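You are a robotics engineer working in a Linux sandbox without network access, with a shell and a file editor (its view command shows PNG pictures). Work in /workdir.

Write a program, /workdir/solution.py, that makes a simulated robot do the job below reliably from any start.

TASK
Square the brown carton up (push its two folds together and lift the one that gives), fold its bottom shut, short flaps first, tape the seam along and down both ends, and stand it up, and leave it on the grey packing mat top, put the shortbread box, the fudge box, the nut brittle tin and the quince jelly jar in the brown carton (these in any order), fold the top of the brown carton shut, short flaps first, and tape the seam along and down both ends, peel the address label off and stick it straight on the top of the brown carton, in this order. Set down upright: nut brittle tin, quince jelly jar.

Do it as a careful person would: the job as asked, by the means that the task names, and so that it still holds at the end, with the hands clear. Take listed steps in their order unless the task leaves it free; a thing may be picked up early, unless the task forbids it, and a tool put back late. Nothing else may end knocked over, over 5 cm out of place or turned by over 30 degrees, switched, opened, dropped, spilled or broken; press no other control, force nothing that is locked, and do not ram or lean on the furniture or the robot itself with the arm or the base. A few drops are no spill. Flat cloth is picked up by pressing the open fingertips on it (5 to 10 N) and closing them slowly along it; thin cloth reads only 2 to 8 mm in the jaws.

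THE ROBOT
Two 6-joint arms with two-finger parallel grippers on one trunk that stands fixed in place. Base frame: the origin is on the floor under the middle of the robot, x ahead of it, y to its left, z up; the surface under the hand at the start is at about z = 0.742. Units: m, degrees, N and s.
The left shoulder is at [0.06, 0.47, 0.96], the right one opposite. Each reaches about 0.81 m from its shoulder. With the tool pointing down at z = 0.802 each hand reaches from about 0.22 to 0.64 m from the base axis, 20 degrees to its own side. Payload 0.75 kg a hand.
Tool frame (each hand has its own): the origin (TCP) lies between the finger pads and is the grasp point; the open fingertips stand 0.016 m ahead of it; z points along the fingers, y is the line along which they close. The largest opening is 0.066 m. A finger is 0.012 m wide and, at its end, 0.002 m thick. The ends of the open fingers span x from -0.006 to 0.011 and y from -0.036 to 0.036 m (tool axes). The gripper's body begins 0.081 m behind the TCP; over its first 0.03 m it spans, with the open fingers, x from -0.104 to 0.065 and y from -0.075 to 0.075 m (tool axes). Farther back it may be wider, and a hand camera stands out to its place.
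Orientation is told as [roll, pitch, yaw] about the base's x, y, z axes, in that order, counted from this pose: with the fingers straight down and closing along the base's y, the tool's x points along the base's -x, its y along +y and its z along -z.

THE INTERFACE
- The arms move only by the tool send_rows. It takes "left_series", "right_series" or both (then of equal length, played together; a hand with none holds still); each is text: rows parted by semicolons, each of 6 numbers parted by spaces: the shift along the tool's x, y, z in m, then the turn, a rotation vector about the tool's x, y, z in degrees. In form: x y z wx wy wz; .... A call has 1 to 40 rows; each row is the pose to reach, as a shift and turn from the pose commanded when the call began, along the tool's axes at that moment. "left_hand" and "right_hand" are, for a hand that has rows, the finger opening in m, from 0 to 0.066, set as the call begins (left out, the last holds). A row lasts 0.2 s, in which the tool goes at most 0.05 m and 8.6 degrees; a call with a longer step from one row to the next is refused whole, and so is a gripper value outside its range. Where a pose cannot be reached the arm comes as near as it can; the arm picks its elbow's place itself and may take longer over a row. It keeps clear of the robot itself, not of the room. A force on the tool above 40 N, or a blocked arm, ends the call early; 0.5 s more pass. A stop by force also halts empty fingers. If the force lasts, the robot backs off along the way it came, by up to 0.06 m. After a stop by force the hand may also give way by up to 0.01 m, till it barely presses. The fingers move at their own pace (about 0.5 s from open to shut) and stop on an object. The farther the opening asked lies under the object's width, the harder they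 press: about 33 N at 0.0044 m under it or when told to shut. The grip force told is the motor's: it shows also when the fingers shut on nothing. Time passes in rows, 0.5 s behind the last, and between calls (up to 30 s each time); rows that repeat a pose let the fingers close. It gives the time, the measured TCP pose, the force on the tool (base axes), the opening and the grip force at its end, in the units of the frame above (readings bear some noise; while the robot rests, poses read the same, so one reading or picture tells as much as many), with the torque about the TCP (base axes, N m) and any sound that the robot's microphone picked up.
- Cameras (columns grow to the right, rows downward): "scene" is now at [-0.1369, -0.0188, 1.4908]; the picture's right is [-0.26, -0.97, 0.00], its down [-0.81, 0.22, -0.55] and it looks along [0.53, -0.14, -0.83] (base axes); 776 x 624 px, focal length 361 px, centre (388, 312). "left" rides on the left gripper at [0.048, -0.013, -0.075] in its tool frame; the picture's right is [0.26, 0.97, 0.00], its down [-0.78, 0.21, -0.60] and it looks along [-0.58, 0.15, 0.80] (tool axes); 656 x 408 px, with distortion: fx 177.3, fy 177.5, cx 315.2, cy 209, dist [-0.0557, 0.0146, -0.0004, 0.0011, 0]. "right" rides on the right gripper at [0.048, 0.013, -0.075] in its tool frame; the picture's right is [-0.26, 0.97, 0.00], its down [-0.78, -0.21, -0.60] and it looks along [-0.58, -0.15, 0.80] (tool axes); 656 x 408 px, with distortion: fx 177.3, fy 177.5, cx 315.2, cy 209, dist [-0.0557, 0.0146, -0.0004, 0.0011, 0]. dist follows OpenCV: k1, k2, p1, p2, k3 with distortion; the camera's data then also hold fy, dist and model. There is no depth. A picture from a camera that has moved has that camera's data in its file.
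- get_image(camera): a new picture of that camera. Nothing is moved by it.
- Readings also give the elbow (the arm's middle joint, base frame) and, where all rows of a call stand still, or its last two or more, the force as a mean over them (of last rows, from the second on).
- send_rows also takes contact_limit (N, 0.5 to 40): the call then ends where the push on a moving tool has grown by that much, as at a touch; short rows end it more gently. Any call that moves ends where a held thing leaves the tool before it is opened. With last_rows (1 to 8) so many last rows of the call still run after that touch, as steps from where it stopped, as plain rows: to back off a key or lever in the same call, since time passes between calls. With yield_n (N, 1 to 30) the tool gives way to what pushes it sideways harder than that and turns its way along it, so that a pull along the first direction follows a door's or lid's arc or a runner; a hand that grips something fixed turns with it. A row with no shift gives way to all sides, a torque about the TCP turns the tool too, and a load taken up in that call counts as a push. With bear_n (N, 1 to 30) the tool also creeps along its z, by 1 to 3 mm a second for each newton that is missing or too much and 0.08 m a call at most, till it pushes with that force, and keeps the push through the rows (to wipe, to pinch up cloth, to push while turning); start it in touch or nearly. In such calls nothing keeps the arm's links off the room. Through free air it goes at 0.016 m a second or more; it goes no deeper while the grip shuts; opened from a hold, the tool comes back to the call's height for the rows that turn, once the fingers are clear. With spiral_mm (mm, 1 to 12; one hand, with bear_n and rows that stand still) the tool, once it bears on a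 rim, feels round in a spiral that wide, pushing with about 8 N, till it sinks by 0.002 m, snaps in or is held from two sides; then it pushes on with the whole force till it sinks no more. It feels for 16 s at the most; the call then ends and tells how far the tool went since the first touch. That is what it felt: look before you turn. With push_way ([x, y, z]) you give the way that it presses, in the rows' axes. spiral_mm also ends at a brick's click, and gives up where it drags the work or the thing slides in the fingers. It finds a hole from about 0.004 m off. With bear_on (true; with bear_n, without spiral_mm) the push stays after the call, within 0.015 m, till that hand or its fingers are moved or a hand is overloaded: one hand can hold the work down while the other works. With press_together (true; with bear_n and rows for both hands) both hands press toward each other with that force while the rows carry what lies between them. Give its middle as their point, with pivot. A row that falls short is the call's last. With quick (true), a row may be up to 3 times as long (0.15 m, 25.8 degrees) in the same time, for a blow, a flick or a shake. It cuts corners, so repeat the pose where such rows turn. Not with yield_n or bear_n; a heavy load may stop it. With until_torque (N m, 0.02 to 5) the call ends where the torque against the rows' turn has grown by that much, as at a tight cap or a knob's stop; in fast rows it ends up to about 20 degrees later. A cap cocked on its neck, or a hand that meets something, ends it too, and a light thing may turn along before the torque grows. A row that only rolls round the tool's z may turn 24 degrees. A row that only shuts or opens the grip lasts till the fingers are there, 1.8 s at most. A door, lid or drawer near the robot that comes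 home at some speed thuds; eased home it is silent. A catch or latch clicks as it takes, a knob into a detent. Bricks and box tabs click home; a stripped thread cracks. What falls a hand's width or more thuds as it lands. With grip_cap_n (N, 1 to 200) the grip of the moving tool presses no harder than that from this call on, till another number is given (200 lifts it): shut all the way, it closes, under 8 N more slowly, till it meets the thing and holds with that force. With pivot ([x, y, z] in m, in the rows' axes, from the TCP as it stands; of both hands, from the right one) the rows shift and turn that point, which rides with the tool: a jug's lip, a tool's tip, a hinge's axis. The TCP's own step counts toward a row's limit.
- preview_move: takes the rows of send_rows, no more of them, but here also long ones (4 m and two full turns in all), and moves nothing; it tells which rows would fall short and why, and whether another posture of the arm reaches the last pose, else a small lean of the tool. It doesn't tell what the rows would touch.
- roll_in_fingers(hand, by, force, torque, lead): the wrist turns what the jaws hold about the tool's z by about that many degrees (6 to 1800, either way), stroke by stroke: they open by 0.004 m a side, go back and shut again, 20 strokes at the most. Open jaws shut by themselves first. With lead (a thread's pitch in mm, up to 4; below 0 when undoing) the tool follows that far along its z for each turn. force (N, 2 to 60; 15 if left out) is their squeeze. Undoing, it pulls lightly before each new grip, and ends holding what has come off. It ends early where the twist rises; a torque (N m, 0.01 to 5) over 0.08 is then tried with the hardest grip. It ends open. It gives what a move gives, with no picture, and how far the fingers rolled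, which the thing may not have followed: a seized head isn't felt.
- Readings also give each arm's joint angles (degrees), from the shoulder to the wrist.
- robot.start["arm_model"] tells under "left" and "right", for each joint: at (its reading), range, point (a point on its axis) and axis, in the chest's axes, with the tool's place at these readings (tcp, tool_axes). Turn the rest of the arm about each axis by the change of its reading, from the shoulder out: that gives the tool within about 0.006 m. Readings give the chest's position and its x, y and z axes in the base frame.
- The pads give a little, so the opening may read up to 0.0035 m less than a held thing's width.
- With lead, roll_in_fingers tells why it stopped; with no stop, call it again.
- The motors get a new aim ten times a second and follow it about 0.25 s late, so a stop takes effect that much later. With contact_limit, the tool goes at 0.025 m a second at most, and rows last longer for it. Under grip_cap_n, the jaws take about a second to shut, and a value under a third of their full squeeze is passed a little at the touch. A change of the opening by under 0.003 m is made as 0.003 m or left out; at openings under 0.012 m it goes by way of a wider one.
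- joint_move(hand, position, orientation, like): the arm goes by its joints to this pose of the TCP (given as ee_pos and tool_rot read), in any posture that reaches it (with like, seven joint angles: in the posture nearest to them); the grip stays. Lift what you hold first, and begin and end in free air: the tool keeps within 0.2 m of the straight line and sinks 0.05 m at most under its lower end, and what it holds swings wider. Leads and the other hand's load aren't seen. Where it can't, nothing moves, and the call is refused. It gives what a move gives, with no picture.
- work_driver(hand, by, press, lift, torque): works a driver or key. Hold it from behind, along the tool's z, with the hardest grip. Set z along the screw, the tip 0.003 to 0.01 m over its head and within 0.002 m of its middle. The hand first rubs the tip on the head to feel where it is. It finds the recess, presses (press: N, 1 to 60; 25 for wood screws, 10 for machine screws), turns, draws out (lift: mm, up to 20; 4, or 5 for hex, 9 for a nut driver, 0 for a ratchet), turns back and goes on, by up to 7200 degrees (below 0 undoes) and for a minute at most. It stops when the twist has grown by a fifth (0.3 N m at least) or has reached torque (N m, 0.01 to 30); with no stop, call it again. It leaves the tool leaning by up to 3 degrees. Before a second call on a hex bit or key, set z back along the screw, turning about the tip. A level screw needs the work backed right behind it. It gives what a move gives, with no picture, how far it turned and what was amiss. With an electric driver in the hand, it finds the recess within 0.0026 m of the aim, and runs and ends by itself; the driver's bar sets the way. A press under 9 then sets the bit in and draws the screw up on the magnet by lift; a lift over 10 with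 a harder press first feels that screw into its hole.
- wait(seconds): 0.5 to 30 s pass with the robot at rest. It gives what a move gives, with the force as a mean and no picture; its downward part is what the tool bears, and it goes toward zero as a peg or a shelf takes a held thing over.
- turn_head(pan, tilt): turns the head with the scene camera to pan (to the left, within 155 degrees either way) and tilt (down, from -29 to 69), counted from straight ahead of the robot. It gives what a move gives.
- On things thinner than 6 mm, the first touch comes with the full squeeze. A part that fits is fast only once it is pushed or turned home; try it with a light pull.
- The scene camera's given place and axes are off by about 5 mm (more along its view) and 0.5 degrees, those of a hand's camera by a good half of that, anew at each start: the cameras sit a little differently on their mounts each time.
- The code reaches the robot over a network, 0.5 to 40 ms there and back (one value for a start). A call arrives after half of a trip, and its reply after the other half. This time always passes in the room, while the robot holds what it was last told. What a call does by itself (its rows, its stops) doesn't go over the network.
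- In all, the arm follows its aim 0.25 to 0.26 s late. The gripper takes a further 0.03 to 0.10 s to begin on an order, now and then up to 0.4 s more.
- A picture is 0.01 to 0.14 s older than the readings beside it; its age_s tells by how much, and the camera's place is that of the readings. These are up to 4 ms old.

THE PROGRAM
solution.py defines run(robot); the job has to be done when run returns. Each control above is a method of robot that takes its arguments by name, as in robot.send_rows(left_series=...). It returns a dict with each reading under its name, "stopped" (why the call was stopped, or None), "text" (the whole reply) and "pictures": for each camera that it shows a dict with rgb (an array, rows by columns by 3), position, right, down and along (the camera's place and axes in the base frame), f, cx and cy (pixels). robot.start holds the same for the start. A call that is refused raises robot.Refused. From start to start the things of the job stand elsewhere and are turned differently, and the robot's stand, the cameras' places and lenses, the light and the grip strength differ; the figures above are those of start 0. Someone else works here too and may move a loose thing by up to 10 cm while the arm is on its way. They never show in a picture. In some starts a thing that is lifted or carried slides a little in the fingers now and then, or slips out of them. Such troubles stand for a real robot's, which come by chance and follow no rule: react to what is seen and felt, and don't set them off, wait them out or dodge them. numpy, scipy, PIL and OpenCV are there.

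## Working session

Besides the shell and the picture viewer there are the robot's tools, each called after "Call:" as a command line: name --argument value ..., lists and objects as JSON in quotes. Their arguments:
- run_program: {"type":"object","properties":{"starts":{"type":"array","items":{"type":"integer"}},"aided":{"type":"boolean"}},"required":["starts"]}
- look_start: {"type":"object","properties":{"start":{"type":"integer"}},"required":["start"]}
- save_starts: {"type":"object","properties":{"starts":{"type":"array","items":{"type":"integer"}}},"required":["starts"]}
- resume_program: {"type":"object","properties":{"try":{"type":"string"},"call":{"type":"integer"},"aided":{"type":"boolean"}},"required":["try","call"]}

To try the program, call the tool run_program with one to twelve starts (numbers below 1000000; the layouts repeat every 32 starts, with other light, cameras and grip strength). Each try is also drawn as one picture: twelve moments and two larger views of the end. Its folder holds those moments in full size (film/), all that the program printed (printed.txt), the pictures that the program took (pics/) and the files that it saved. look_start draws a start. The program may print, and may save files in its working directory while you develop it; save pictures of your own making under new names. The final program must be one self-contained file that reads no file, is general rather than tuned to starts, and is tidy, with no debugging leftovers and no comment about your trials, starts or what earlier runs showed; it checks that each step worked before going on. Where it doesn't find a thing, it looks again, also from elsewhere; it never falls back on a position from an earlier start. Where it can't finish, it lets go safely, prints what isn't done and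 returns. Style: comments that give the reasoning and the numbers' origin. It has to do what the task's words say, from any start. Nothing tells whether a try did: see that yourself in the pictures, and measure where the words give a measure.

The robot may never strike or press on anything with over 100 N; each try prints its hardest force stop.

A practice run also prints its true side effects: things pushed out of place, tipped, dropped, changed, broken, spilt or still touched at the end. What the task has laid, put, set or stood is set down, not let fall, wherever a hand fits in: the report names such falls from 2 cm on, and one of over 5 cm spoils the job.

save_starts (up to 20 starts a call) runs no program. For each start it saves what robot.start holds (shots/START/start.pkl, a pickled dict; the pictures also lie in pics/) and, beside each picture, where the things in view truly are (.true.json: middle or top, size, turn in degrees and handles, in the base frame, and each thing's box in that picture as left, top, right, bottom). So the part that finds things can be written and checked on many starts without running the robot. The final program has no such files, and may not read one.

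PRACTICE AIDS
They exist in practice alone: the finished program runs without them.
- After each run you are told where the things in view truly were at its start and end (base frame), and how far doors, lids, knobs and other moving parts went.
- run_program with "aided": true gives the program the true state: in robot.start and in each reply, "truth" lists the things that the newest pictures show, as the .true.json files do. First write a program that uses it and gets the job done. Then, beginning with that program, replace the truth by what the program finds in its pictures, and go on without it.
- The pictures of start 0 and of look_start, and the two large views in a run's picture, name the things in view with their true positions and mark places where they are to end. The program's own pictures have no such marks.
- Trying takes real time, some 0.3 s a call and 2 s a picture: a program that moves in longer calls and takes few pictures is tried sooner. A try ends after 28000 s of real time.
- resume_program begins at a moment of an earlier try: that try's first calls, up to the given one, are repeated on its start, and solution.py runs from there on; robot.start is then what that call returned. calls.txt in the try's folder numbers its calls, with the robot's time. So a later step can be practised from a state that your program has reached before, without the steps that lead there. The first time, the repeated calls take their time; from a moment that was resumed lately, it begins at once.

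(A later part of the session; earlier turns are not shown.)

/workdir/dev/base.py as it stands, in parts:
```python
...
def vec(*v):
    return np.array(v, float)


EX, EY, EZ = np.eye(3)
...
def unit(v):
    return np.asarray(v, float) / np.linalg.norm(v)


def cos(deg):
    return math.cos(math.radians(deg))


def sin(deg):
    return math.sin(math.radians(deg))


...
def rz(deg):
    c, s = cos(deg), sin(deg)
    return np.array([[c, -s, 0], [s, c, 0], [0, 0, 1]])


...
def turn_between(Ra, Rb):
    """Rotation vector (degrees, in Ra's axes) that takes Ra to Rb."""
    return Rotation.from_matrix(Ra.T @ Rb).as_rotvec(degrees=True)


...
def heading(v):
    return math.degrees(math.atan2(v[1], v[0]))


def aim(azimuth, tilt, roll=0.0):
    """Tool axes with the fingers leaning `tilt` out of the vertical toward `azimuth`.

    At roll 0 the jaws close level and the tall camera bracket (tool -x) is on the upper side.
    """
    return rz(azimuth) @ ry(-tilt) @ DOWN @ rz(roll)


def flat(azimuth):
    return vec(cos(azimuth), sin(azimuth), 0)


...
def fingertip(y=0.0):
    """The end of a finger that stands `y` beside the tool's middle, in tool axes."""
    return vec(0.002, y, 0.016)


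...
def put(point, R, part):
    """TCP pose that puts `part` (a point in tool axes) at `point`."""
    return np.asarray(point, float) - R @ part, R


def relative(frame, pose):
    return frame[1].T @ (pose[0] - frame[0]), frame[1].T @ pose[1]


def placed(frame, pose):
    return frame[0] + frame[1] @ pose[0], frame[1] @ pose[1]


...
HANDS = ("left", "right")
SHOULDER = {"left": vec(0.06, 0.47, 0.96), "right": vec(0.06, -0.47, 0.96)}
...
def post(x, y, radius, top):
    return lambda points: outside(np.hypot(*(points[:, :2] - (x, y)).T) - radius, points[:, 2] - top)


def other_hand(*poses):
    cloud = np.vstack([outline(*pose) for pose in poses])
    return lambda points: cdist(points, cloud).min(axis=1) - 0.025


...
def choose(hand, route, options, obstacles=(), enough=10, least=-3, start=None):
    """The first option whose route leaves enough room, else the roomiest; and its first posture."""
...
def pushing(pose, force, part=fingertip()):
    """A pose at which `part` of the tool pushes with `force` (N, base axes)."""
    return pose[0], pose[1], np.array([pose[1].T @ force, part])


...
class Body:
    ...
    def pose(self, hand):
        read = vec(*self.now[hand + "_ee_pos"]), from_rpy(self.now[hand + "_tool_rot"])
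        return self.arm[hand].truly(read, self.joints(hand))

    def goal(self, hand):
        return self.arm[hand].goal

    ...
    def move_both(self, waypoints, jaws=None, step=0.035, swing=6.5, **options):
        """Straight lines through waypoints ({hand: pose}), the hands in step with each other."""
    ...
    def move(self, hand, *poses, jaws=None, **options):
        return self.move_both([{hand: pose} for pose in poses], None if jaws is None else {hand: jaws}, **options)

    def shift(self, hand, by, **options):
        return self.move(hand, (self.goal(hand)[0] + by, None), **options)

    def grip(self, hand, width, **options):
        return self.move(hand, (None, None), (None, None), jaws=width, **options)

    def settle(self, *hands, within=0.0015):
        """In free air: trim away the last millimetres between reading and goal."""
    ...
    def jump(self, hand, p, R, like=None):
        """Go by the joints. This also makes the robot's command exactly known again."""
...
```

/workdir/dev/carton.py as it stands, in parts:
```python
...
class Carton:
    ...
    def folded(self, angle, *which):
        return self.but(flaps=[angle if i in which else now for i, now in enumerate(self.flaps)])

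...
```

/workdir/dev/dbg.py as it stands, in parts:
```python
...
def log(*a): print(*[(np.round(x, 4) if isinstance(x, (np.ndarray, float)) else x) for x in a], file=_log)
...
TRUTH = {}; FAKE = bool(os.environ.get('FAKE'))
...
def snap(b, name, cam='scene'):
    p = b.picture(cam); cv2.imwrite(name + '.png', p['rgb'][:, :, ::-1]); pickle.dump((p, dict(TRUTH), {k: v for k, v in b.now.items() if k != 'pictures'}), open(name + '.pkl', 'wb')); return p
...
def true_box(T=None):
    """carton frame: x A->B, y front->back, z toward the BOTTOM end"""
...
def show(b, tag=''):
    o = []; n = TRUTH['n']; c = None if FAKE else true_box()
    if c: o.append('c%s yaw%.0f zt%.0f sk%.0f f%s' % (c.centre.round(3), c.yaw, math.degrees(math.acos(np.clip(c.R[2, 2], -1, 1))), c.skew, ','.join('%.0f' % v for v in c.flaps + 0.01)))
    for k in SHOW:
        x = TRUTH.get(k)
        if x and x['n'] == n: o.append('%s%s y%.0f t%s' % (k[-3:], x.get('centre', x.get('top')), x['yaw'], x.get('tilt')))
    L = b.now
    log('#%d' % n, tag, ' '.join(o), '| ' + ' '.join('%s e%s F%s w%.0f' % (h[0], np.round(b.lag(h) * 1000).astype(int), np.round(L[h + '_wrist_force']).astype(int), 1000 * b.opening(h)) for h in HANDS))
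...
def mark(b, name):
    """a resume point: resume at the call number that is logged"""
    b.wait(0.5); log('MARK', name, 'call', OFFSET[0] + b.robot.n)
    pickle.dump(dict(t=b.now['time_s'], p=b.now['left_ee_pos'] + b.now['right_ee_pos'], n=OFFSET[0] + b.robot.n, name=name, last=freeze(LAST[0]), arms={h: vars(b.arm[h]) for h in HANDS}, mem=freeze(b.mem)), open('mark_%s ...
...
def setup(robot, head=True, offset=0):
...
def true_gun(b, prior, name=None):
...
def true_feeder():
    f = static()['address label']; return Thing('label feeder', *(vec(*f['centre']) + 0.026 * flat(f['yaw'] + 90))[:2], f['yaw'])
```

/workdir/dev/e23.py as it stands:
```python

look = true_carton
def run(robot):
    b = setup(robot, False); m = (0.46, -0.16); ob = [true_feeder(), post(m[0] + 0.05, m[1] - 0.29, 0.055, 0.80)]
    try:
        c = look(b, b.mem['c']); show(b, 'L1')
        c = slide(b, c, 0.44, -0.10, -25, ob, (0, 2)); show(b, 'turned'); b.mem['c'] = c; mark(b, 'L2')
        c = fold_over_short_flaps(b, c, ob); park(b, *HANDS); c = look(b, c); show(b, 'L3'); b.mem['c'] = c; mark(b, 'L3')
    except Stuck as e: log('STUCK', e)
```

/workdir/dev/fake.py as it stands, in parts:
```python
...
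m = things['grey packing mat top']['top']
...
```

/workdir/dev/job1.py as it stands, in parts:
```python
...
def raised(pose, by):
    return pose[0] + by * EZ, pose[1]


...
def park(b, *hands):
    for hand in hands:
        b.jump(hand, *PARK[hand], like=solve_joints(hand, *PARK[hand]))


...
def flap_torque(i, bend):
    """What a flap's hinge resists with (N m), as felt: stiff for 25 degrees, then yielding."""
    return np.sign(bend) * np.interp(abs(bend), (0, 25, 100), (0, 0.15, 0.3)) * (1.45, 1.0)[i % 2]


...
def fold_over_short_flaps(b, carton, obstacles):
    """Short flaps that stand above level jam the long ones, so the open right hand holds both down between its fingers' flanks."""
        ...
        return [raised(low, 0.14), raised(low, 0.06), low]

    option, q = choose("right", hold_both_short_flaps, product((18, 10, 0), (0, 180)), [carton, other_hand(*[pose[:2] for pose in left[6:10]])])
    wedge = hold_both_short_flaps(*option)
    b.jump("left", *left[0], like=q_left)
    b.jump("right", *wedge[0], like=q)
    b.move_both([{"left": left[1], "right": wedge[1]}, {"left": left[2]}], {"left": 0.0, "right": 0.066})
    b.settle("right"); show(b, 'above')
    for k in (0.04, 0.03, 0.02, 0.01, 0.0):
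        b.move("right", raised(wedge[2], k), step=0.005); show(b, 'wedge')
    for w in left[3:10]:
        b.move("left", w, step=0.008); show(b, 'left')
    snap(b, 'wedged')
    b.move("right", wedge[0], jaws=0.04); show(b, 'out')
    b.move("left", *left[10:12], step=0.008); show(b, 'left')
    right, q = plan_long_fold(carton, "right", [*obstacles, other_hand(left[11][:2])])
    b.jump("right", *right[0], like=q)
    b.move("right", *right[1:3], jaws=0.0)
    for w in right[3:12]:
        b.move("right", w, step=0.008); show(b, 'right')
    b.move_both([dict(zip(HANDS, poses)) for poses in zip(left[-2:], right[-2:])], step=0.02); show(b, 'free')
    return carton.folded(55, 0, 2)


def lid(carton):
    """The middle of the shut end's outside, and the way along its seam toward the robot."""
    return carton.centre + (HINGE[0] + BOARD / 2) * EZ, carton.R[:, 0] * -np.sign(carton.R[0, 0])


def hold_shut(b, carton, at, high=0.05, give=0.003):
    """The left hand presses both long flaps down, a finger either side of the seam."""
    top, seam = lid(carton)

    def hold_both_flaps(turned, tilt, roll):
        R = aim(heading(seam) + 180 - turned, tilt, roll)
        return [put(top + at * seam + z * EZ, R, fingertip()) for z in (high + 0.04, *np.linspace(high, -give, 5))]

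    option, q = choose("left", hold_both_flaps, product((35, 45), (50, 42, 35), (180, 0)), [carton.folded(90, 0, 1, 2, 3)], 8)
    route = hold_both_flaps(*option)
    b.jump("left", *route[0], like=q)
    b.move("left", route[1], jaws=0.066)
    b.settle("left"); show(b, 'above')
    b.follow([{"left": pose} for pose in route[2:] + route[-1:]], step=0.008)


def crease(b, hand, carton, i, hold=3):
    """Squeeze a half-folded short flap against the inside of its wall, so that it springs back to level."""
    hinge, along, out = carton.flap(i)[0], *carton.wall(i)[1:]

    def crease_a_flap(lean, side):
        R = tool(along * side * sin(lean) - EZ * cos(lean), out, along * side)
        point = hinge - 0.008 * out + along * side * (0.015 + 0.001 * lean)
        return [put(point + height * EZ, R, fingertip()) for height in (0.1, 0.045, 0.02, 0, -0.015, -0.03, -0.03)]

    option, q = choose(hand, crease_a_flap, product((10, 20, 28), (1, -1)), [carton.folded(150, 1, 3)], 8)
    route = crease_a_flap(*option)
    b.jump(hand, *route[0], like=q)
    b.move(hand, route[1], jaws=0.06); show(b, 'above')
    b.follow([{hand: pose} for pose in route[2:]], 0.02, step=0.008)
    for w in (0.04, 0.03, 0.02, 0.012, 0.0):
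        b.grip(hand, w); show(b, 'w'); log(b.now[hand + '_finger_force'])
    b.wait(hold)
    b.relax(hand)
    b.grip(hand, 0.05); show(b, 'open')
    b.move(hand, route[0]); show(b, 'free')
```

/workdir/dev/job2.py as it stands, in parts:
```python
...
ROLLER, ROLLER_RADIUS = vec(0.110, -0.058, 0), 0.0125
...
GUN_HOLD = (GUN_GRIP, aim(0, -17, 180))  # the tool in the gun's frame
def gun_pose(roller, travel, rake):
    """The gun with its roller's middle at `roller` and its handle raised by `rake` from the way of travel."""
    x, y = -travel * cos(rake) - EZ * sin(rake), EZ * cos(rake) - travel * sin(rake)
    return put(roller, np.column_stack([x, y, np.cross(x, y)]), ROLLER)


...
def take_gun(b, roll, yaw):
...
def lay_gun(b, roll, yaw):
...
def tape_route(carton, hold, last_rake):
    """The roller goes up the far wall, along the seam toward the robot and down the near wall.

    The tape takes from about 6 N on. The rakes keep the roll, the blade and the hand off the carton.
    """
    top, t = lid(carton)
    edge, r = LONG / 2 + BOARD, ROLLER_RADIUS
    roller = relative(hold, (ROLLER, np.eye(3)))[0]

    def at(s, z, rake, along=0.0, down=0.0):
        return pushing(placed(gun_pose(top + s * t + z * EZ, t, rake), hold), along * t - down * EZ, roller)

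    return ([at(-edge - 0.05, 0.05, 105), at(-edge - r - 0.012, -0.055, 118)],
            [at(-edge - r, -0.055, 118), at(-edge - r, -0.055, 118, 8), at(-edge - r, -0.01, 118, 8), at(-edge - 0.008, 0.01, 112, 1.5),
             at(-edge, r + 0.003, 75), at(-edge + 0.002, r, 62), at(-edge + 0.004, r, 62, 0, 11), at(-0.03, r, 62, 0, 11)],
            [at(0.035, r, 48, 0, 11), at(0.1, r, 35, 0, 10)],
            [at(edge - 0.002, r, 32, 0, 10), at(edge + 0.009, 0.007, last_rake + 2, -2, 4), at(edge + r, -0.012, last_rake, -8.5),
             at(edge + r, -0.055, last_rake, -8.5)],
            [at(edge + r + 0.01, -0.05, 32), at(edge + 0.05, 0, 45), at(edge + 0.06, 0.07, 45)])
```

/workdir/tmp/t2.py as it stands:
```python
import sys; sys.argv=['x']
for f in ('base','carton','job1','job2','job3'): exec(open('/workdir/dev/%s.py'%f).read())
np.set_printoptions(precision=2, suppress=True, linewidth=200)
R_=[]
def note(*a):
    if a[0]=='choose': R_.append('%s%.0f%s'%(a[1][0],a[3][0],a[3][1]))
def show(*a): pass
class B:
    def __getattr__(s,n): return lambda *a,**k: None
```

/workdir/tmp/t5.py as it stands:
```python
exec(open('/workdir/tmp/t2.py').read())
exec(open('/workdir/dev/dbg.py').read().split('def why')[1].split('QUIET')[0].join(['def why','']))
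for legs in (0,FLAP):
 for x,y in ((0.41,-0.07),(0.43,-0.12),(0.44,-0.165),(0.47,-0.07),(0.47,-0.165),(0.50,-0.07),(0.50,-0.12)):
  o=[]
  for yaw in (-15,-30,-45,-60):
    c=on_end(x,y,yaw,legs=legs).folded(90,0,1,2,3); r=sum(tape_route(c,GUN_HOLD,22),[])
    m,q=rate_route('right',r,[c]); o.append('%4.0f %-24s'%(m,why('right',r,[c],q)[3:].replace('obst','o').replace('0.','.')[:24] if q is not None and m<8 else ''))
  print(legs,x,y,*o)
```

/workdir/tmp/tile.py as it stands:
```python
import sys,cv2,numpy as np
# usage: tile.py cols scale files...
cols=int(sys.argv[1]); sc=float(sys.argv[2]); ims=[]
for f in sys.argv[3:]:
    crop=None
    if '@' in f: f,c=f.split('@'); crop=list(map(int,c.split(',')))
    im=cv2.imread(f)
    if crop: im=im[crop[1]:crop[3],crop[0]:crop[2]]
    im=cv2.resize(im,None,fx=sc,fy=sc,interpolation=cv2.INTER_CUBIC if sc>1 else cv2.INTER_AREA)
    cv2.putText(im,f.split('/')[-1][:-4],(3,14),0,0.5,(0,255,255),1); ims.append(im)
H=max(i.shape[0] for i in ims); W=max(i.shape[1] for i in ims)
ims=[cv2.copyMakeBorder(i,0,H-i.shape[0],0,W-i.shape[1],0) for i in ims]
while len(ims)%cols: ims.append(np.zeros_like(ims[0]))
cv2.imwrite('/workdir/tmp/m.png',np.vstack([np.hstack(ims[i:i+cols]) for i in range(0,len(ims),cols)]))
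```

```bash
cd /workdir && sed -i 's/for legs in (0,FLAP):/for legs,rk in ((0,32),(0,38)):/; s/GUN_HOLD,22/GUN_HOLD,rk/' tmp/t5.py && python3 - <<'EOF'
s=open('/workdir/dev/job2.py').read()
s=s.replace("[at(0.035, r, 48, 0, 11), at(0.1, r, 35, 0, 10)]","[at(0.035, r, 50, 0, 11), at(0.1, r, 40, 0, 10)]").replace("at(edge - 0.002, r, 32, 0, 10), at(edge + 0.009, 0.007, last_rake + 2, -2, 4)","at(edge - 0.002, r, 38, 0, 10), at(edge + 0.009, 0.007, last_rake, -2, 4)").replace("at(edge + r + 0.01, -0.05, 32)","at(edge + r + 0.01, -0.05, last_rake + 6)")
open('/workdir/dev/job2.py','w').write(s)
EOF
python3 tmp/t5.py
```

```text
0 0.41 -0.07    2 wrist o0 at 25/31           2 wrist o0 at 25/31           2 wrist o0 at 25/31           2 wrist o0 at 25/31       
0 0.43 -0.12    2 wrist o0 at 25/31           2 wrist o0 at 25/31           2 wrist o0 at 25/31           2 wrist o0 at 25/31       
0 0.44 -0.165    2 wrist o0 at 25/31           2 wrist o0 at 25/31           2 wrist o0 at 25/31           2 wrist o0 at 25/31       
0 0.47 -0.07 -180                             2 wrist o0 at 25/31           2 wrist o0 at 25/31           4 wrist o0 at 25/31       
0 0.47 -0.165   -2 q2 at 3/31                  2 wrist o0 at 25/31           2 wrist o0 at 25/31           4 wrist o0 at 25/31       
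0 0.5 -0.07 -180                             6 q2 at 3/31                  8                            12                         
0 0.5 -0.12 -180                             8                             8                            17                         
0 0.41 -0.07    9                            12                            12                            12                         
0 0.43 -0.12    7 q2 at 3/31                 12                            12                            12                         
0 0.44 -0.165    5 q5 at 25/31                12                            12                            12                         
0 0.47 -0.07 -180                            13                            13                            15                         
0 0.47 -0.165   -2 q2 at 3/31                 13                            13                            15                         
0 0.5 -0.07 -180                             6 q2 at 3/31                 20                            14                         
0 0.5 -0.12 -180                             8                            20                            21                         
```

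```bash
cd /workdir && python3 - <<'EOF'
s=open('dev/job1.py').read()
s=s.replace("(0, 0.15, 0.3))","(0, 0.13, 0.27))")
a=s.index('def hold_shut'); z=s.index('def crease(')
s=s[:a]+'''def hold_shut(b, carton, obstacles):
    """The left hand presses both long flaps down near the robot's end, a finger either side of the seam."""
    top, seam = lid(carton)

    def hold_both_flaps(turned, tilt, roll):
        R = aim(heading(seam) + 180 - turned, tilt, roll)
        return [pushing(put(top + 0.06 * seam + z * EZ, R, fingertip()), -force * EZ)
                for z, force in ((0.09, 0), (0.05, 0), (0.02, 6), (0, 17))]

    option, q = choose("left", hold_both_flaps, product((35, 45), (50, 42, 35), (180, 0)), [carton.folded(90, 0, 1, 2, 3), *obstacles], 8)
    route = hold_both_flaps(*option)
    b.jump("left", *route[0][:2], like=q)
    b.move("left", route[1], jaws=0.066)
    b.settle("left"); show(b, 'above')
    b.move("left", *route[2:], step=0.008); show(b, 'holding')


'''+s[z:]
s=s.replace('''    b.move_both([dict(zip(HANDS, poses)) for poses in zip(left[-2:], right[-2:])], step=0.02); show(b, 'free')
    return carton.folded(55, 0, 2)
''','''    b.move("left", *left[-2:], step=0.02)
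    hold_shut(b, carton, [other_hand(right[-3][:2])])
    b.move("right", *right[-2:], step=0.02); show(b, 'free')
    return carton.folded(90, 0, 1, 2, 3)
''')
s=s.replace('''    for k in (0.04, 0.03, 0.02, 0.01, 0.0):
        b.move("right", raised(wedge[2], k), step=0.005); show(b, 'wedge')
    for w in left[3:10]:
        b.move("left", w, step=0.008); show(b, 'left')
    snap(b, 'wedged')
''','''    b.move("right", wedge[2], step=0.006); show(b, 'wedge')
    b.move("left", *left[3:10], step=0.008); show(b, 'left')
''').replace('''    for w in right[3:12]:
        b.move("right", w, step=0.008); show(b, 'right')
''','''    b.move("right", *right[3:12], step=0.008); show(b, 'right')
''')
open('dev/job1.py','w').write(s)
open('dev/e24.py','w').write('''

look = true_carton
def gun_now():
    g = TRUTH['red tape gun']; return vec(*g['centre']) + rz(g['yaw']) @ vec(0.0305, 0.009, 0), g['yaw']
def run(robot):
    b = setup(robot, False); m = (0.46, -0.16); ob = [true_feeder(), post(m[0] + 0.05, m[1] - 0.29, 0.055, 0.80)]
    try:
        c = look(b, b.mem['c']); show(b, 'L2')
        c = fold_over_short_flaps(b, c, ob); park(b, 'right'); c = look(b, c); show(b, 'L3'); snap(b, 'L3'); gun = gun_now()
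        take_gun(b, *gun); b.mem.update(c=c, gun=gun)
        top, t = lid(c); left = np.cross(t, EZ); hold = [GUN_HOLD]
        def measure(name=None):
            tool_now = b.pose('right'); g = true_gun(b, placed(tool_now, relative(hold[0], (np.zeros(3), np.eye(3)))), name); h = relative(g, tool_now)
            r = g[0] + g[1] @ ROLLER - top; log('#%d s%.3f y%.3f z%.4f rake %.0f lean %.1f skew %.1f' % (b.robot.n, r @ t, r @ left, r[2], math.degrees(math.atan2(-g[1][2, 0], -g[1][:, 0] @ t)), math.degrees(g[1][2, 2]), math.degrees(g[1][:, 2] @ t)), 'roller in tool', (1000 * (relative(h, (ROLLER, np.eye(3)))[0] - relative(GUN_HOLD, (ROLLER, np.eye(3)))[0])).round(), turn_between(GUN_HOLD[1], h[1]).round(), b.force('right').round(), '' if FAKE else true_box().centre.round(3)); return h
        def tape(): return sum(tape_route(c, hold[0], 36), [])
        _, q = choose('right', tape, [()], [c])
        b.jump('right', *tape()[0][:2], like=q); b.move('right', tape()[0]); b.settle('right'); hold[0] = measure('ready'); snap(b, 'ready_r', 'right'); b.mem['hold'] = hold[0]; mark(b, 'ready')
        parts = tape_route(c, hold[0], 36)
        def go(ws):
            for w in ws: b.move('right', w, step=0.006, swing=3); measure()
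        b.move('right', *parts[0]); b.settle('right'); measure()
        go(parts[1])
        b.move('left', raised(b.goal('left'), 0.03), step=0.01); b.shift('left', 0.09 * left + 0.03 * EZ)
        go(parts[2]); go(parts[3])
        b.move('right', *parts[4]); b.shift('right', -0.12 * left); measure()
        lay_gun(b, *gun); park(b, *HANDS); snap(b, 'M'); c = look(b, c); show(b, 'M'); b.mem['c'] = c; mark(b, 'M')
    except Stuck as e: log('STUCK', e)
''')
EOF
./mk job1 job2 job3 job4 e24 && MARK=L2 python3 dev/fake.py 4; grep -v '^#' tmp/fake/log.txt | cut -c1-170 | tail -12
```

```text
fake 4 ok: calls 73 time 134
resumed /workdir/runs/060_start4/mark_L2.pkl
l fold_a_long_flap room 17 (40, 55, 180) [  29   31   96  -79  -46 -124] 
r hold_both_short_flaps room 12 (18, 180) [ 39  17  86   8  61 153] 
r fold_a_long_flap room 20 (0, 55, 180) [  7   1 149 111  57  30] 
l hold_both_flaps room 15 (35, 42, 0) [58 32 74  5 32 -8] 
r tape room 9 () [ 11  41  74 -54 -62  65] 
MARK ready call 644
MARK M call 677
```

```bash
cd /workdir && python3 - <<'EOF'
s=open('dev/e24.py').read()
s=s.replace("        go(parts[2]); go(parts[3])\n","""        go(parts[2])
        R = aim(heading(t) + 120, 55, 180 if b.goal('left')[1][2, 0] > 0 else 0); route = [put(top + y * left + z * EZ, R, fingertip()) for y, z in ((0.09, 0.05), (0.055, 0.02), (0.055, 0))]
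        b.move('left', *route[:2], jaws=0.0); b.move('left', route[2], pushing(route[2], -14 * EZ), step=0.005); show(b, 'pressed')
        go(parts[3])
""").replace("        lay_gun(b, *gun)","        b.move('left', route[1], route[0]); lay_gun(b, *gun)")
open('dev/e24.py','w').write(s)
EOF
./mk job1 job2 job3 job4 e24 && MARK=L2 python3 dev/fake.py 4
```

```text
fake 4 ok: calls 76 time 141
```

Call:
resume_program --try "060_start4" --call 600 --aided true

```text
start 4: the program ran to its end; ended at 919 s after 91 calls; force stops 0; side effects: none; picture: runs/061_start4/film.png
truly, at the start (base frame, m): grey packing mat top top [0.46, -0.16, 0.741], turned -90.0 degrees; shortbread box middle [0.419, 0.221, 0.76], turned -85.0 degrees; brown carton inside top [0.415, -0.085, 0.82], turned -90.0 degrees; fudge box middle [0.31, 0.113, 0.758], turned 94.0 degrees; nut brittle tin middle [0.491, 0.116, 0.771], turned -117.0 degrees; quince jelly jar middle [0.486, 0.243, 0.769], turned -96.0 degrees; address label middle [0.58, 0.15, 0.815], turned -90.0 degrees; brown carton left bottom flap middle [0.375, -0.05, 0.75], turned to 0.0 degrees (shut 90.0, open 0.0); brown carton front bottom flap middle [0.371, -0.085, 0.743], turned to 0.0 degrees (shut 90.0, open 0.0); brown carton back bottom flap middle [0.371, -0.235, 0.752], turned to 0.0 degrees (shut 90.0, open 0.0); brown carton left wall middle [0.46, -0.05, 0.75], turned to 2.0 degrees (shut 90.0, open 0.0); brown carton back wall middle [0.46, -0.235, 0.752], turned to 178.0 degrees (shut 90.0, open 0.0); label feeder middle [0.606, 0.15, 0.777], turned -90.0 degrees; brown carton left top flap middle [0.545, -0.05, 0.75], turned to 0.0 degrees (shut 90.0, open 0.0); brown carton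 front top flap middle [0.549, -0.085, 0.743], turned to 0.0 degrees (shut 90.0, open 0.0)
truly, at the end (base frame, m): brown carton middle [0.41, -0.177, 0.794], turned 153.0 degrees; address label middle [0.58, 0.15, 0.815], turned -90.0 degrees; red tape gun middle [0.494, -0.47, 0.769], turned 25.0 degrees; brown carton front top flap middle [0.427, -0.143, 0.844], turned to 90.3 degrees (shut 90.0, open 0.0); brown carton right top flap middle [0.379, -0.073, 0.841], turned to 90.0 degrees (shut 90.0, open 0.0); yellow dot key middle [0.321, -0.755, 0.749], turned 0.0 degrees; brown carton back top flap middle [0.46, -0.073, 0.844], turned to 90.3 degrees (shut 90.0, open 0.0); blue dot key middle [0.38, -0.755, 0.749], turned 0.0 degrees
truly, parts that move: brown carton left bottom flap turns from 90 (shut) to 0 (open) degrees: 0 at the start, 0 to 89.7 on the way, 89.7 at the end; brown carton front bottom flap turns from 90 (shut) to 0 (open) degrees: 0 at the start, 0 to 90 on the way, 90 at the end; brown carton back bottom flap turns from 90 (shut) to 0 (open) degrees: 0 at the start, 0 to 89.9 on the way, 89.9 at the end; brown carton left wall turns from 90 (shut) to 0 (open) degrees: 2 at the start, 2 to 88.8 on the way, 88.7 at the end; brown carton back wall turns from 90 (shut) to 0 (open) degrees: 178 at the start, 91.2 to 178 on the way, 91.3 at the end; brown carton left top flap turns from 90 (shut) to 0 (open) degrees: 0 at the start, 0 to 105.7 on the way, 90 at the end; brown carton front top flap turns from 90 (shut) to 0 (open) degrees: 0 at the start, -56.6 to 90.3 on the way, 90.3 at the end; brown carton back top flap turns from 90 (shut) to 0 (open) degrees: -53.8 at the start, -53.8 to 90.3 on the way, 90.3 at the end
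```

```bash
cd /workdir && ./lg 150 200 | grep -v 'room -' | grep -v -E 'over|astride|let go' | sed 's/ zt180//; s/f90,90,90,90,/f/; s/roller in tool//'
```

```text
== runs/061_start4
resumed /workdir/runs/060_start4/mark_L2.pkl
#2 L2 c[.445 -.105 .794] yaw153 sk89 f-56,73,-54,73 | l e[0 -1 -5] F[1 -1 1] w40 r e[-1 -1 -8] F[0 0 -3] w40
l fold_a_long_flap room 17 (40, 55, 180) [29 31 96 -79 -46 -124] 
r hold_both_short_flaps room 12 (18, 180) [39 17 86 8 61 153] 
#5 above c[.445 -.105 .794] yaw153 sk89 f-56,73,-54,73 | l e[-1 -1 1] F[-4 3 2] w0 r e[0 0 -1] F[1 0 2] w66
#6 wedge c[.445 -.106 .794] yaw153 sk89 f-56,103,-54,104 | l e[0 -1 1] F[-4 3 2] w0 r e[-1 0 -2] F[2 1 -1] w62
#7 left c[.444 -.107 .794] yaw153 sk89 f-56,105,58,106 | l e[-8 -6 -2] F[-6 7 5] w0 r e[-1 -1 -4] F[-1 0 -1] w63
#8 out c[.443 -.107 .794] yaw152 sk89 f-56,88,57,87 | l e[-9 -7 -2] F[-1 5 5] w0 r e[1 -1 1] F[1 0 -2] w40
#9 left c[.443 -.107 .794] yaw153 sk89 f-56,90,89,90 | l e[3 1 0] F[-2 3 6] w0 r e[1 -1 3] F[1 0 -3] w40
r fold_a_long_flap room 20 (0, 55, 180) [7 1 149 111 57 30] 
#12 right c[.443 -.107 .794] yaw152 sk89 f89,90,90,90 | l e[3 0 -1] F[-2 1 6] w0 r e[0 0 0] F[-4 -2 6] w0
l hold_both_flaps room 15 (35, 42, 0) [58 32 74 5 32 -8] 
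#16 above c[.443 -.107 .794] yaw152 sk89 f89,90,48,90 | l e[-1 0 -1] F[-3 3 0] w66 r e[0 1 0] F[-1 -1 5] w0
#17 holding c[.443 -.107 .794] yaw152 sk89 f90,90,89,90 | l e[-2 2 3] F[-3 4 16] w66 r e[1 1 -1] F[-1 -1 3] w0
#18 free c[.443 -.107 .794] yaw152 sk89 f90,90,89,90 | l e[-2 2 3] F[-2 5 19] w66 r e[0 1 0] F[5 3 -2] w0
#20 L3 c[.444 -.107 .794] yaw152 sk89 f90,90,89,90 | l e[-2 2 3] F[-2 4 18] w66 r e[0 1 -9] F[0 0 -4] w0
#25 grip c[.444 -.107 .794] yaw152 sk89 f90,90,89,90 | l e[-2 2 2] F[-2 3 18] w66 r e[1 0 -1] F[2 0 6] w22
#27 up c[.444 -.107 .794] yaw152 sk89 f90,90,89,90 | l e[-2 2 2] F[-3 3 18] w66 r e[-1 -1 -6] F[-8 0 -8] w22
r tape room 9 () [10 40 75 -53 -62 65] 
#37 s-.165 y-.024 z.0559 rake 105 lean 7.1 skew -2.6  [-10. -1. -17.] [1. -6. -.] [10. 2. -8.] [.444 -.108 .794]
MARK ready call 639
#43 s-.137 y.000 z-.0527 rake 119 lean 1.0 skew 1.2  [-11. -. -16.] [-. -6. .] [-6. -1. -.] [.444 -.108 .794]
#45 s-.130 y-.003 z-.0591 rake 117 lean 2.0 skew 2.2  [-10. -1. -17.] [-. -7. 1.] [10. 1. -10.] [.444 -.108 .794]
TEXT 46 heard: rip
#47 s-.127 y-.000 z-.0641 rake 115 lean 1.0 skew -1.4  [-10. -9. -17.] [2. -6. 2.] [12. -. -9.] [.444 -.108 .794]
TEXT 48 heard: snap, rip
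#49 s-.128 y.003 z-.0269 rake 113 lean 1.8 skew -.7  [-7. -15. -16.] [2. -6. 4.] [13. . -10.] [.444 -.108 .794]
TEXT 50 heard: rip
#51 s-.121 y.004 z.0048 rake 111 lean -.0 skew .4  [-6. -7. -13.] [1. -5. 2.] [9. 1. -8.] [.444 -.108 .794]
#53 s-.114 y.005 z.0119 rake 75 lean -1.0 skew 1.2  [-5. -5. -12.] [-. -5. 1.] [7. 3. -9.] [.444 -.108 .794]
#55 s-.115 y.004 z.0121 rake 62 lean -.9 skew -.1  [-5. -4. -13.] [1. -5. 1.] [8. 3. -8.] [.444 -.108 .793]
#57 s-.119 y-.000 z.0078 rake 60 lean .1 skew -.1  [-5. -3. -11.] [1. -4. .] [7. 1. -5.] [.444 -.108 .793]
TEXT 58 heard: rip, rip
#59 s-.046 y.004 z.0133 rake 58 lean .0 skew -1.7  [-2. -15. -10.] [3. -3. 3.] [5. 2. -2.] [.444 -.108 .793]
TEXT 62 heard: rip, rip
#63 s.022 y.003 z.0124 rake 48 lean .1 skew -.9  [-1. -14. -10.] [2. -4. 3.] [4. 3. -3.] [.444 -.108 .794]
TEXT 64 heard: rip
#65 s.087 y.004 z.0133 rake 38 lean .0 skew -.6  [-2. -10. -10.] [1. -4. 2.] [1. . 4.] [.444 -.108 .794]
#67 pressed c[.444 -.108 .794] yaw153 sk89 f90,90,90,90 | l e[1 2 3] F[-1 1 18] w0 r e[4 0 -3] F[-1 1 3] w22
TEXT 68 heard: rip
#69 s.100 y.004 z.0122 rake 37 lean .1 skew -.9  [-2. -9. -9.] [1. -3. 2.] [1. -1. 2.] [.444 -.108 .793]
#71 s.103 y.005 z.0144 rake 33 lean -1.0 skew .1  [-2. -12. -10.] [2. -4. 3.] [-1. -3. 1.] [.444 -.108 .793]
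TEXT 72 heard: rip
#73 s.081 y.004 z.0137 rake 30 lean -3.1 skew 3.7  [-3. -9. -11.] [2. -4. 2.] [-3. -3. 3.] [.444 -.108 .793]
TEXT 74 heard: rip
#75 s.050 y.011 z.0158 rake 15 lean -7.0 skew 2.3  [4. -50. -.] [4. -. 13.] [-2. -4. 7.] [.444 -.108 .793]
TEXT 76 heard: snap
#78 s.186 y-.088 z.0562 rake 51 lean -6.0 skew -5.4  [5. 15. 10.] [-2. 2. -4.] [2. 6. -7.] [.444 -.108 .794]
#83 hanging c[.444 -.108 .794] yaw153 sk89 f90,90,90,90 | l e[1 2 2] F[4 -3 -2] w0 r e[-1 -1 -7] F[2 -1 -2] w22
#84 down c[.444 -.108 .794] yaw153 sk89 f90,90,90,90 | l e[1 2 3] F[4 -3 -2] w0 r e[0 -2 1] F[0 0 6] w22
#86 laid c[.444 -.108 .794] yaw153 sk89 f90,90,90,90 | l e[1 2 4] F[4 -3 -2] w0 r e[1 -2 0] F[-1 0 -2] w45
#90 M c[.444 -.108 .794] yaw153 sk89 f90,90,90,90 | l e[1 -1 -5] F[3 -1 1] w0 r e[2 0 -4] F[4 0 2] w45
MARK M call 691
```

```bash
cd /workdir && python3 tmp/tile.py 3 2 runs/061_start4/M.png@290,220,530,400 runs/061_start4/L3.png@290,220,530,400 runs/061_start4/ready_r.png@130,60,560,408; ls runs/061_start4/film
```

```text
00_761s.png
01_780s.png
02_823s.png
03_850s.png
04_853s.png
05_857s.png
06_866s.png
07_877s.png
08_887s.png
09_890s.png
10_918s.png
11_919s.png
```

View /workdir/tmp/m.png

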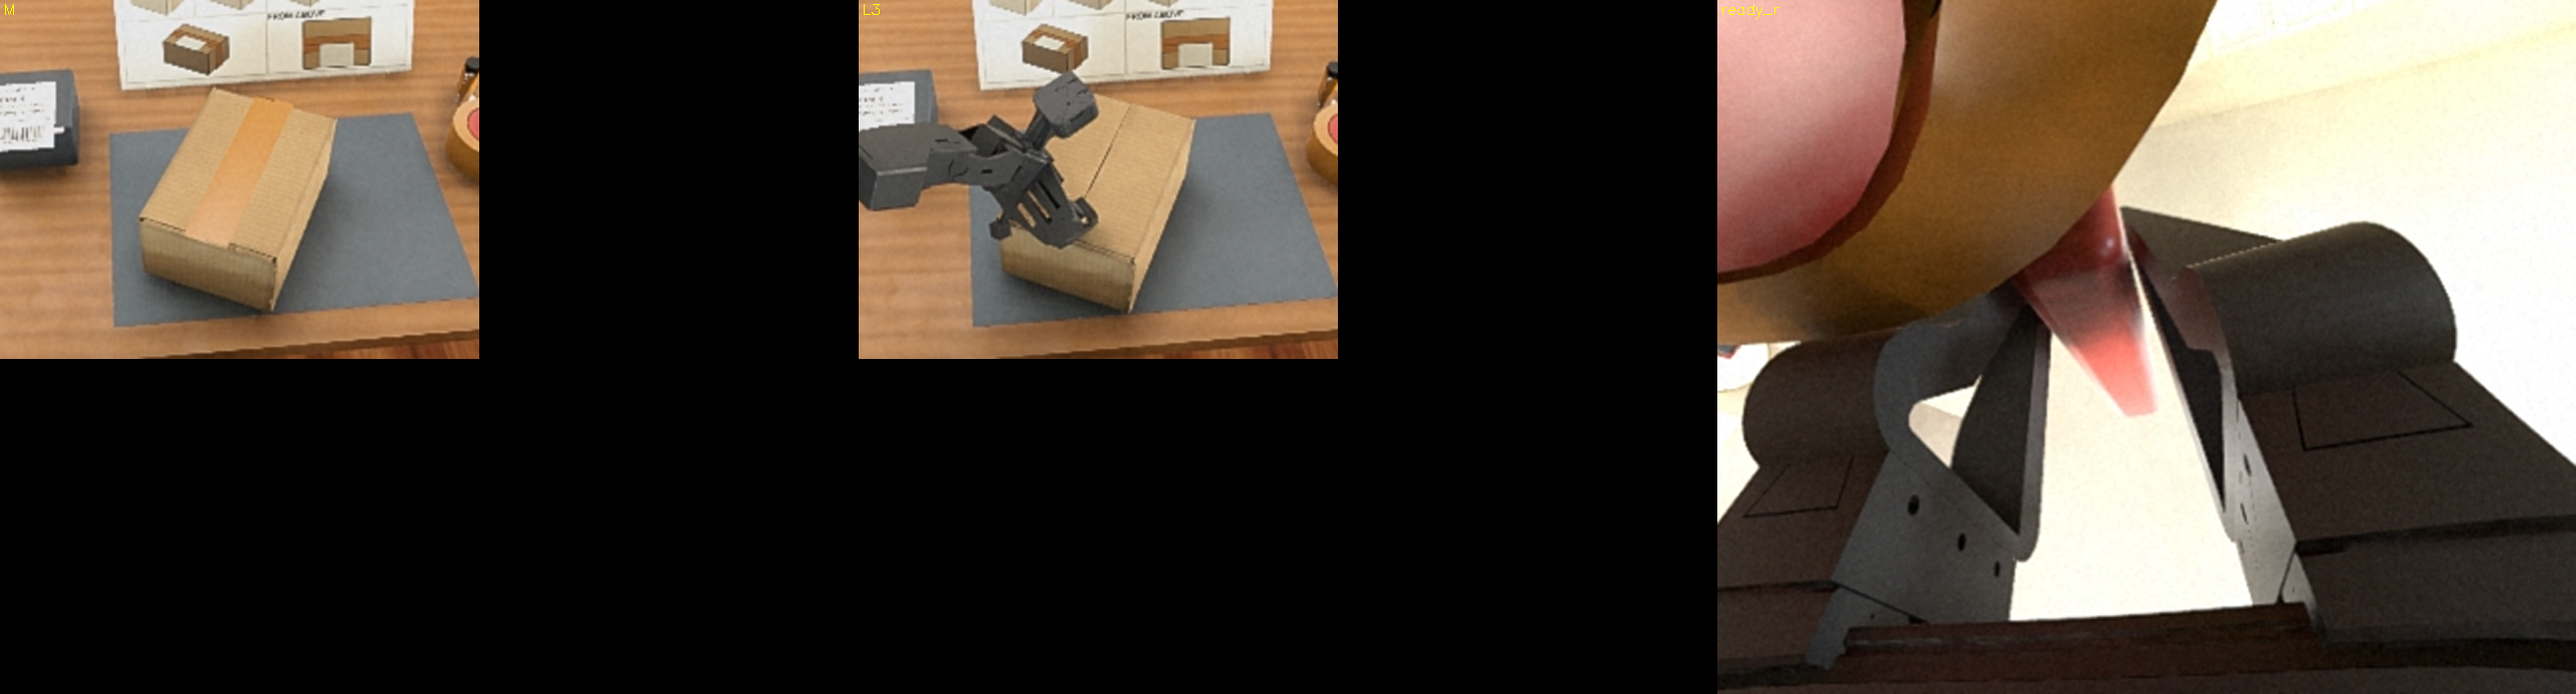

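```bash
cd /workdir && python3 - <<'EOF'
s=open('dev/job2.py').read()
s=s[:s.index('    def at(s, z, rake, along')]+'''    def at(s, z, rake, along=0.0, up=0.0):
        force = along * t + up * EZ
        p, R = gun_pose(top + s * t + z * EZ, t, rake)
        return pushing(placed((p + GUN_GIVE * (force @ R[:, 1]) * R[:, 1], R), hold), force, roller)

    return ([at(-edge - 0.05, 0.05, 105), at(-edge - r - 0.012, -0.052, 118)],
            [at(-edge - r, -0.052, 118), at(-edge - r, -0.052, 118, 9), at(-edge - r, -0.045, 118, 9, 3), at(-edge - r, -0.008, 118, 9, 3),
             at(-edge - 0.006, r, 112, 1.5, 1), at(-edge + 0.008, r + 0.004, 75), at(-edge + 0.01, r, 62),
             at(-edge + 0.01, r, 62, 0.5, -11), at(-edge + 0.02, r, 62, 2, -11), at(-0.03, r, 62, 2, -11)],
            [at(0.035, r, 50, 2, -11), at(0.1, r, 40, 2, -10)],
            [at(edge - 0.004, r, 38, 2, -10), at(edge + r + 0.006, 0.006, last_rake, 1.5, -3), at(edge + r + 0.004, -0.008, last_rake, 0.5, -1),
             at(edge + r, -0.01, last_rake, -9, -1), at(edge + r, -0.055, last_rake, -9, -2)],
            [at(edge + r + 0.01, -0.05, last_rake + 6), at(edge + 0.05, 0, 45), at(edge + 0.06, 0.07, 45)])


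GUN_GIVE = 0.0016  # m a newton at the roller: the handle rocks between the narrow fingers
'''
open('dev/job2.py','w').write(s)
open('dev/e25.py','w').write('''

look = true_carton
def peer(b, point, facing, obstacles):
    CAM = {'left': (vec(0.048, -0.013, -0.075), vec(-0.58, 0.15, 0.80)), 'right': (vec(0.048, 0.013, -0.075), vec(-0.58, -0.15, 0.80))}
    for hand in ('right', 'left'):
        def look_at_it(side, rise, far, az, tilt, roll):
            R = aim(heading(point - SHOULDER[hand]) + az, tilt, roll)
            return [put(point + far * (flat(heading(facing) + side) * cos(rise) + EZ * sin(rise)), R, CAM[hand][0])]
        def sees(o):
            p, R = look_at_it(*o)[0]; d = unit(R.T @ (point - p) - CAM[hand][0]); return d @ CAM[hand][1] > cos(35) and d[0] < -0.6 and p[2] > 0.86
        try: o, q = choose(hand, look_at_it, filter(sees, product((0, 25, -25, 50, -50), (45, 55), (0.19, 0.23), (0, 45, -45, 90, -90), (10, 30, 50), range(-150, 180, 30))), obstacles, 8, 3)
        except Stuck: continue
        b.jump(hand, *look_at_it(*o)[0], like=q); b.grip(hand, 0.066); return hand
def run(robot):
    b = setup(robot, False); m = (0.46, -0.16); ob = [true_feeder(), post(m[0] + 0.05, m[1] - 0.29, 0.055, 0.80)]
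    try:
        c = b.mem['c']; gun = b.mem['gun']
        top, t = lid(c); left = np.cross(t, EZ); hold = [b.mem['hold']]
        def measure(name=None):
            tool_now = b.pose('right'); g = true_gun(b, placed(tool_now, relative(hold[0], (np.zeros(3), np.eye(3)))), name); h = relative(g, tool_now)
            r = g[0] + g[1] @ ROLLER - top; log('#%d s%.3f y%.3f z%.4f rake %.0f lean %.1f skew %.1f' % (b.robot.n, r @ t, r @ left, r[2], math.degrees(math.atan2(-g[1][2, 0], -g[1][:, 0] @ t)), math.degrees(g[1][2, 2]), math.degrees(g[1][:, 2] @ t)), (1000 * (relative(h, (ROLLER, np.eye(3)))[0] - relative(GUN_HOLD, (ROLLER, np.eye(3)))[0])).round(), b.force('right').round(), '' if FAKE else true_box().centre.round(3)); return h
        parts = tape_route(c, hold[0], 36)
        def go(ws):
            for w in ws: b.move('right', w, step=0.006, swing=3); measure()
        b.move('right', *parts[0]); b.settle('right'); measure()
        go(parts[1])
        b.move('left', raised(b.goal('left'), 0.03), step=0.01); b.shift('left', 0.09 * left + 0.03 * EZ)
        go(parts[2])
        R = aim(heading(t) + 120, 55, 180 if b.goal('left')[1][2, 0] > 0 else 0); route = [put(top + y * left + z * EZ, R, fingertip()) for y, z in ((0.09, 0.05), (0.055, 0.02), (0.055, 0))]
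        b.move('left', *route[:2], jaws=0.0); b.move('left', route[2], pushing(route[2], -14 * EZ), step=0.005); show(b, 'pressed')
        go(parts[3])
        b.move('right', *parts[4]); b.shift('right', -0.12 * left); measure()
        b.move('left', route[1], route[0]); lay_gun(b, *gun); park(b, *HANDS); snap(b, 'M'); c = look(b, c); show(b, 'M')
        h = peer(b, top - 0.114 * t - 0.03 * EZ, -t, [c, *ob]); snap(b, 'far', h); park(b, h); b.mem['c'] = c; mark(b, 'M')
    except Stuck as e: log('STUCK', e)
''')
EOF
./mk job1 job2 job3 job4 e25 && MARK=ready python3 dev/fake.py 4; grep -v '^#' tmp/fake/log.txt | cut -c1-170 | tail -4
```

```text
fake 4 ok: calls 41 time 77
resumed /workdir/runs/061_start4/mark_ready.pkl
r look_at_it room 12 (0, 45, 0.19, 45, 30, -120) [  19   53   45 -153  -68   -6] 
MARK M call 683
```

Call:
resume_program --try "061_start4" --call 639 --aided true

```text
start 4: the program crashed; ended at 847 s after 1 calls; force stops 0; side effects: parcel back top is still touched; parcel front top is still touched; parcel gun is still touched; picture: runs/062_start4/film.png
truly, at the start (base frame, m): grey packing mat top top [0.46, -0.16, 0.741], turned -90.0 degrees; shortbread box middle [0.419, 0.221, 0.76], turned -85.0 degrees; brown carton inside top [0.415, -0.085, 0.82], turned -90.0 degrees; fudge box middle [0.31, 0.113, 0.758], turned 94.0 degrees; nut brittle tin middle [0.491, 0.116, 0.771], turned -117.0 degrees; quince jelly jar middle [0.486, 0.243, 0.769], turned -96.0 degrees; address label middle [0.58, 0.15, 0.815], turned -90.0 degrees; brown carton left bottom flap middle [0.375, -0.05, 0.75], turned to 0.0 degrees (shut 90.0, open 0.0); brown carton front bottom flap middle [0.371, -0.085, 0.743], turned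 to 0.0 degrees (shut 90.0, open 0.0); brown carton back bottom flap middle [0.371, -0.235, 0.752], turned to 0.0 degrees (shut 90.0, open 0.0); brown carton left wall middle [0.46, -0.05, 0.75], turned to 2.0 degrees (shut 90.0, open 0.0); brown carton back wall middle [0.46, -0.235, 0.752], turned to 178.0 degrees (shut 90.0, open 0.0); label feeder middle [0.606, 0.15, 0.777], turned -90.0 degrees; brown carton left top flap middle [0.545, -0.05, 0.75], turned to 0.0 degrees (shut 90.0, open 0.0); brown carton front top flap middle [0.549, -0.085, 0.743], turned to 0.0 degrees (shut 90.0, open 0.0)
truly, at the end (base frame, m): brown carton middle [0.41, -0.176, 0.794], turned 153.0 degrees; address label middle [0.58, 0.15, 0.815], turned -90.0 degrees; brown carton right top flap middle [0.379, -0.073, 0.841], turned to 90.0 degrees (shut 90.0, open 0.0); brown carton back top flap middle [0.46, -0.072, 0.845], turned to 89.5 degrees (shut 90.0, open 0.0); brown carton right wall middle [0.344, -0.056, 0.794], turned to 88.7 degrees (shut 90.0, open 0.0); red tape gun middle [0.663, -0.224, 1.022], turned 168.0 degrees; brown carton front top flap middle [0.428, -0.142, 0.844], turned to 90.3 degrees (shut 90.0, open 0.0); brown carton back wall middle [0.477, -0.038, 0.794], turned to 91.3 degrees (shut 90.0, open 0.0); carton leaflet middle [0.789, -0.18, 0.873], turned -90.0 degrees; label feeder middle [0.606, 0.15, 0.777], turned -90.0 degrees
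truly, parts that move: brown carton left bottom flap turns from 90 (shut) to 0 (open) degrees: 0 at the start, 0 to 89.7 on the way, 89.7 at the end; brown carton front bottom flap turns from 90 (shut) to 0 (open) degrees: 0 at the start, 0 to 90 on the way, 90 at the end; brown carton back bottom flap turns from 90 (shut) to 0 (open) degrees: 0 at the start, 0 to 90 on the way, 90 at the end; brown carton left wall turns from 90 (shut) to 0 (open) degrees: 2 at the start, 2 to 88.8 on the way, 88.8 at the end; brown carton back wall turns from 90 (shut) to 0 (open) degrees: 178 at the start, 91.2 to 178 on the way, 91.3 at the end; brown carton left top flap turns from 90 (shut) to 0 (open) degrees: 0 at the start, 0 to 105.8 on the way, 90 at the end; brown carton front top flap turns from 90 (shut) to 0 (open) degrees: 0 at the start, -56.1 to 90.3 on the way, 90.3 at the end; brown carton right top flap turns from 90 (shut) to 0 (open) degrees: 73.3 at the start, 73.3 to 104.4 on the way, 90 at the end
Traceback (most recent call last):
  File "solution.py", line 1442, in run
    c = b.mem['c']; gun = b.mem['gun']
        ~~~~~^^^^^
KeyError: 'c'
```

```bash
cd /workdir && ./lg 150 200 | grep -v 'room -' | grep -v -E 'over|astride|let go|hanging|down|laid' | sed 's/ zt180//; s/f90,90,90,90,/f/'; python3 tmp/tile.py 2 1.5 runs/062_start4/M.png@290,220,530,400 runs/062_start4/far.png
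```

```text
== runs/062_start4
[ WARN:0@0.013] global loadsave.cpp:275 findDecoder imread_('runs/062_start4/M.png'): can't open/read file: check file path/integrity
Traceback (most recent call last):
  File "/workdir/tmp/tile.py", line 8, in <module>
    if crop: im=im[crop[1]:crop[3],crop[0]:crop[2]]
                ~~^^^^^^^^^^^^^^^^^^^^^^^^^^^^^^^^^
TypeError: 'NoneType' object is not subscriptable
```

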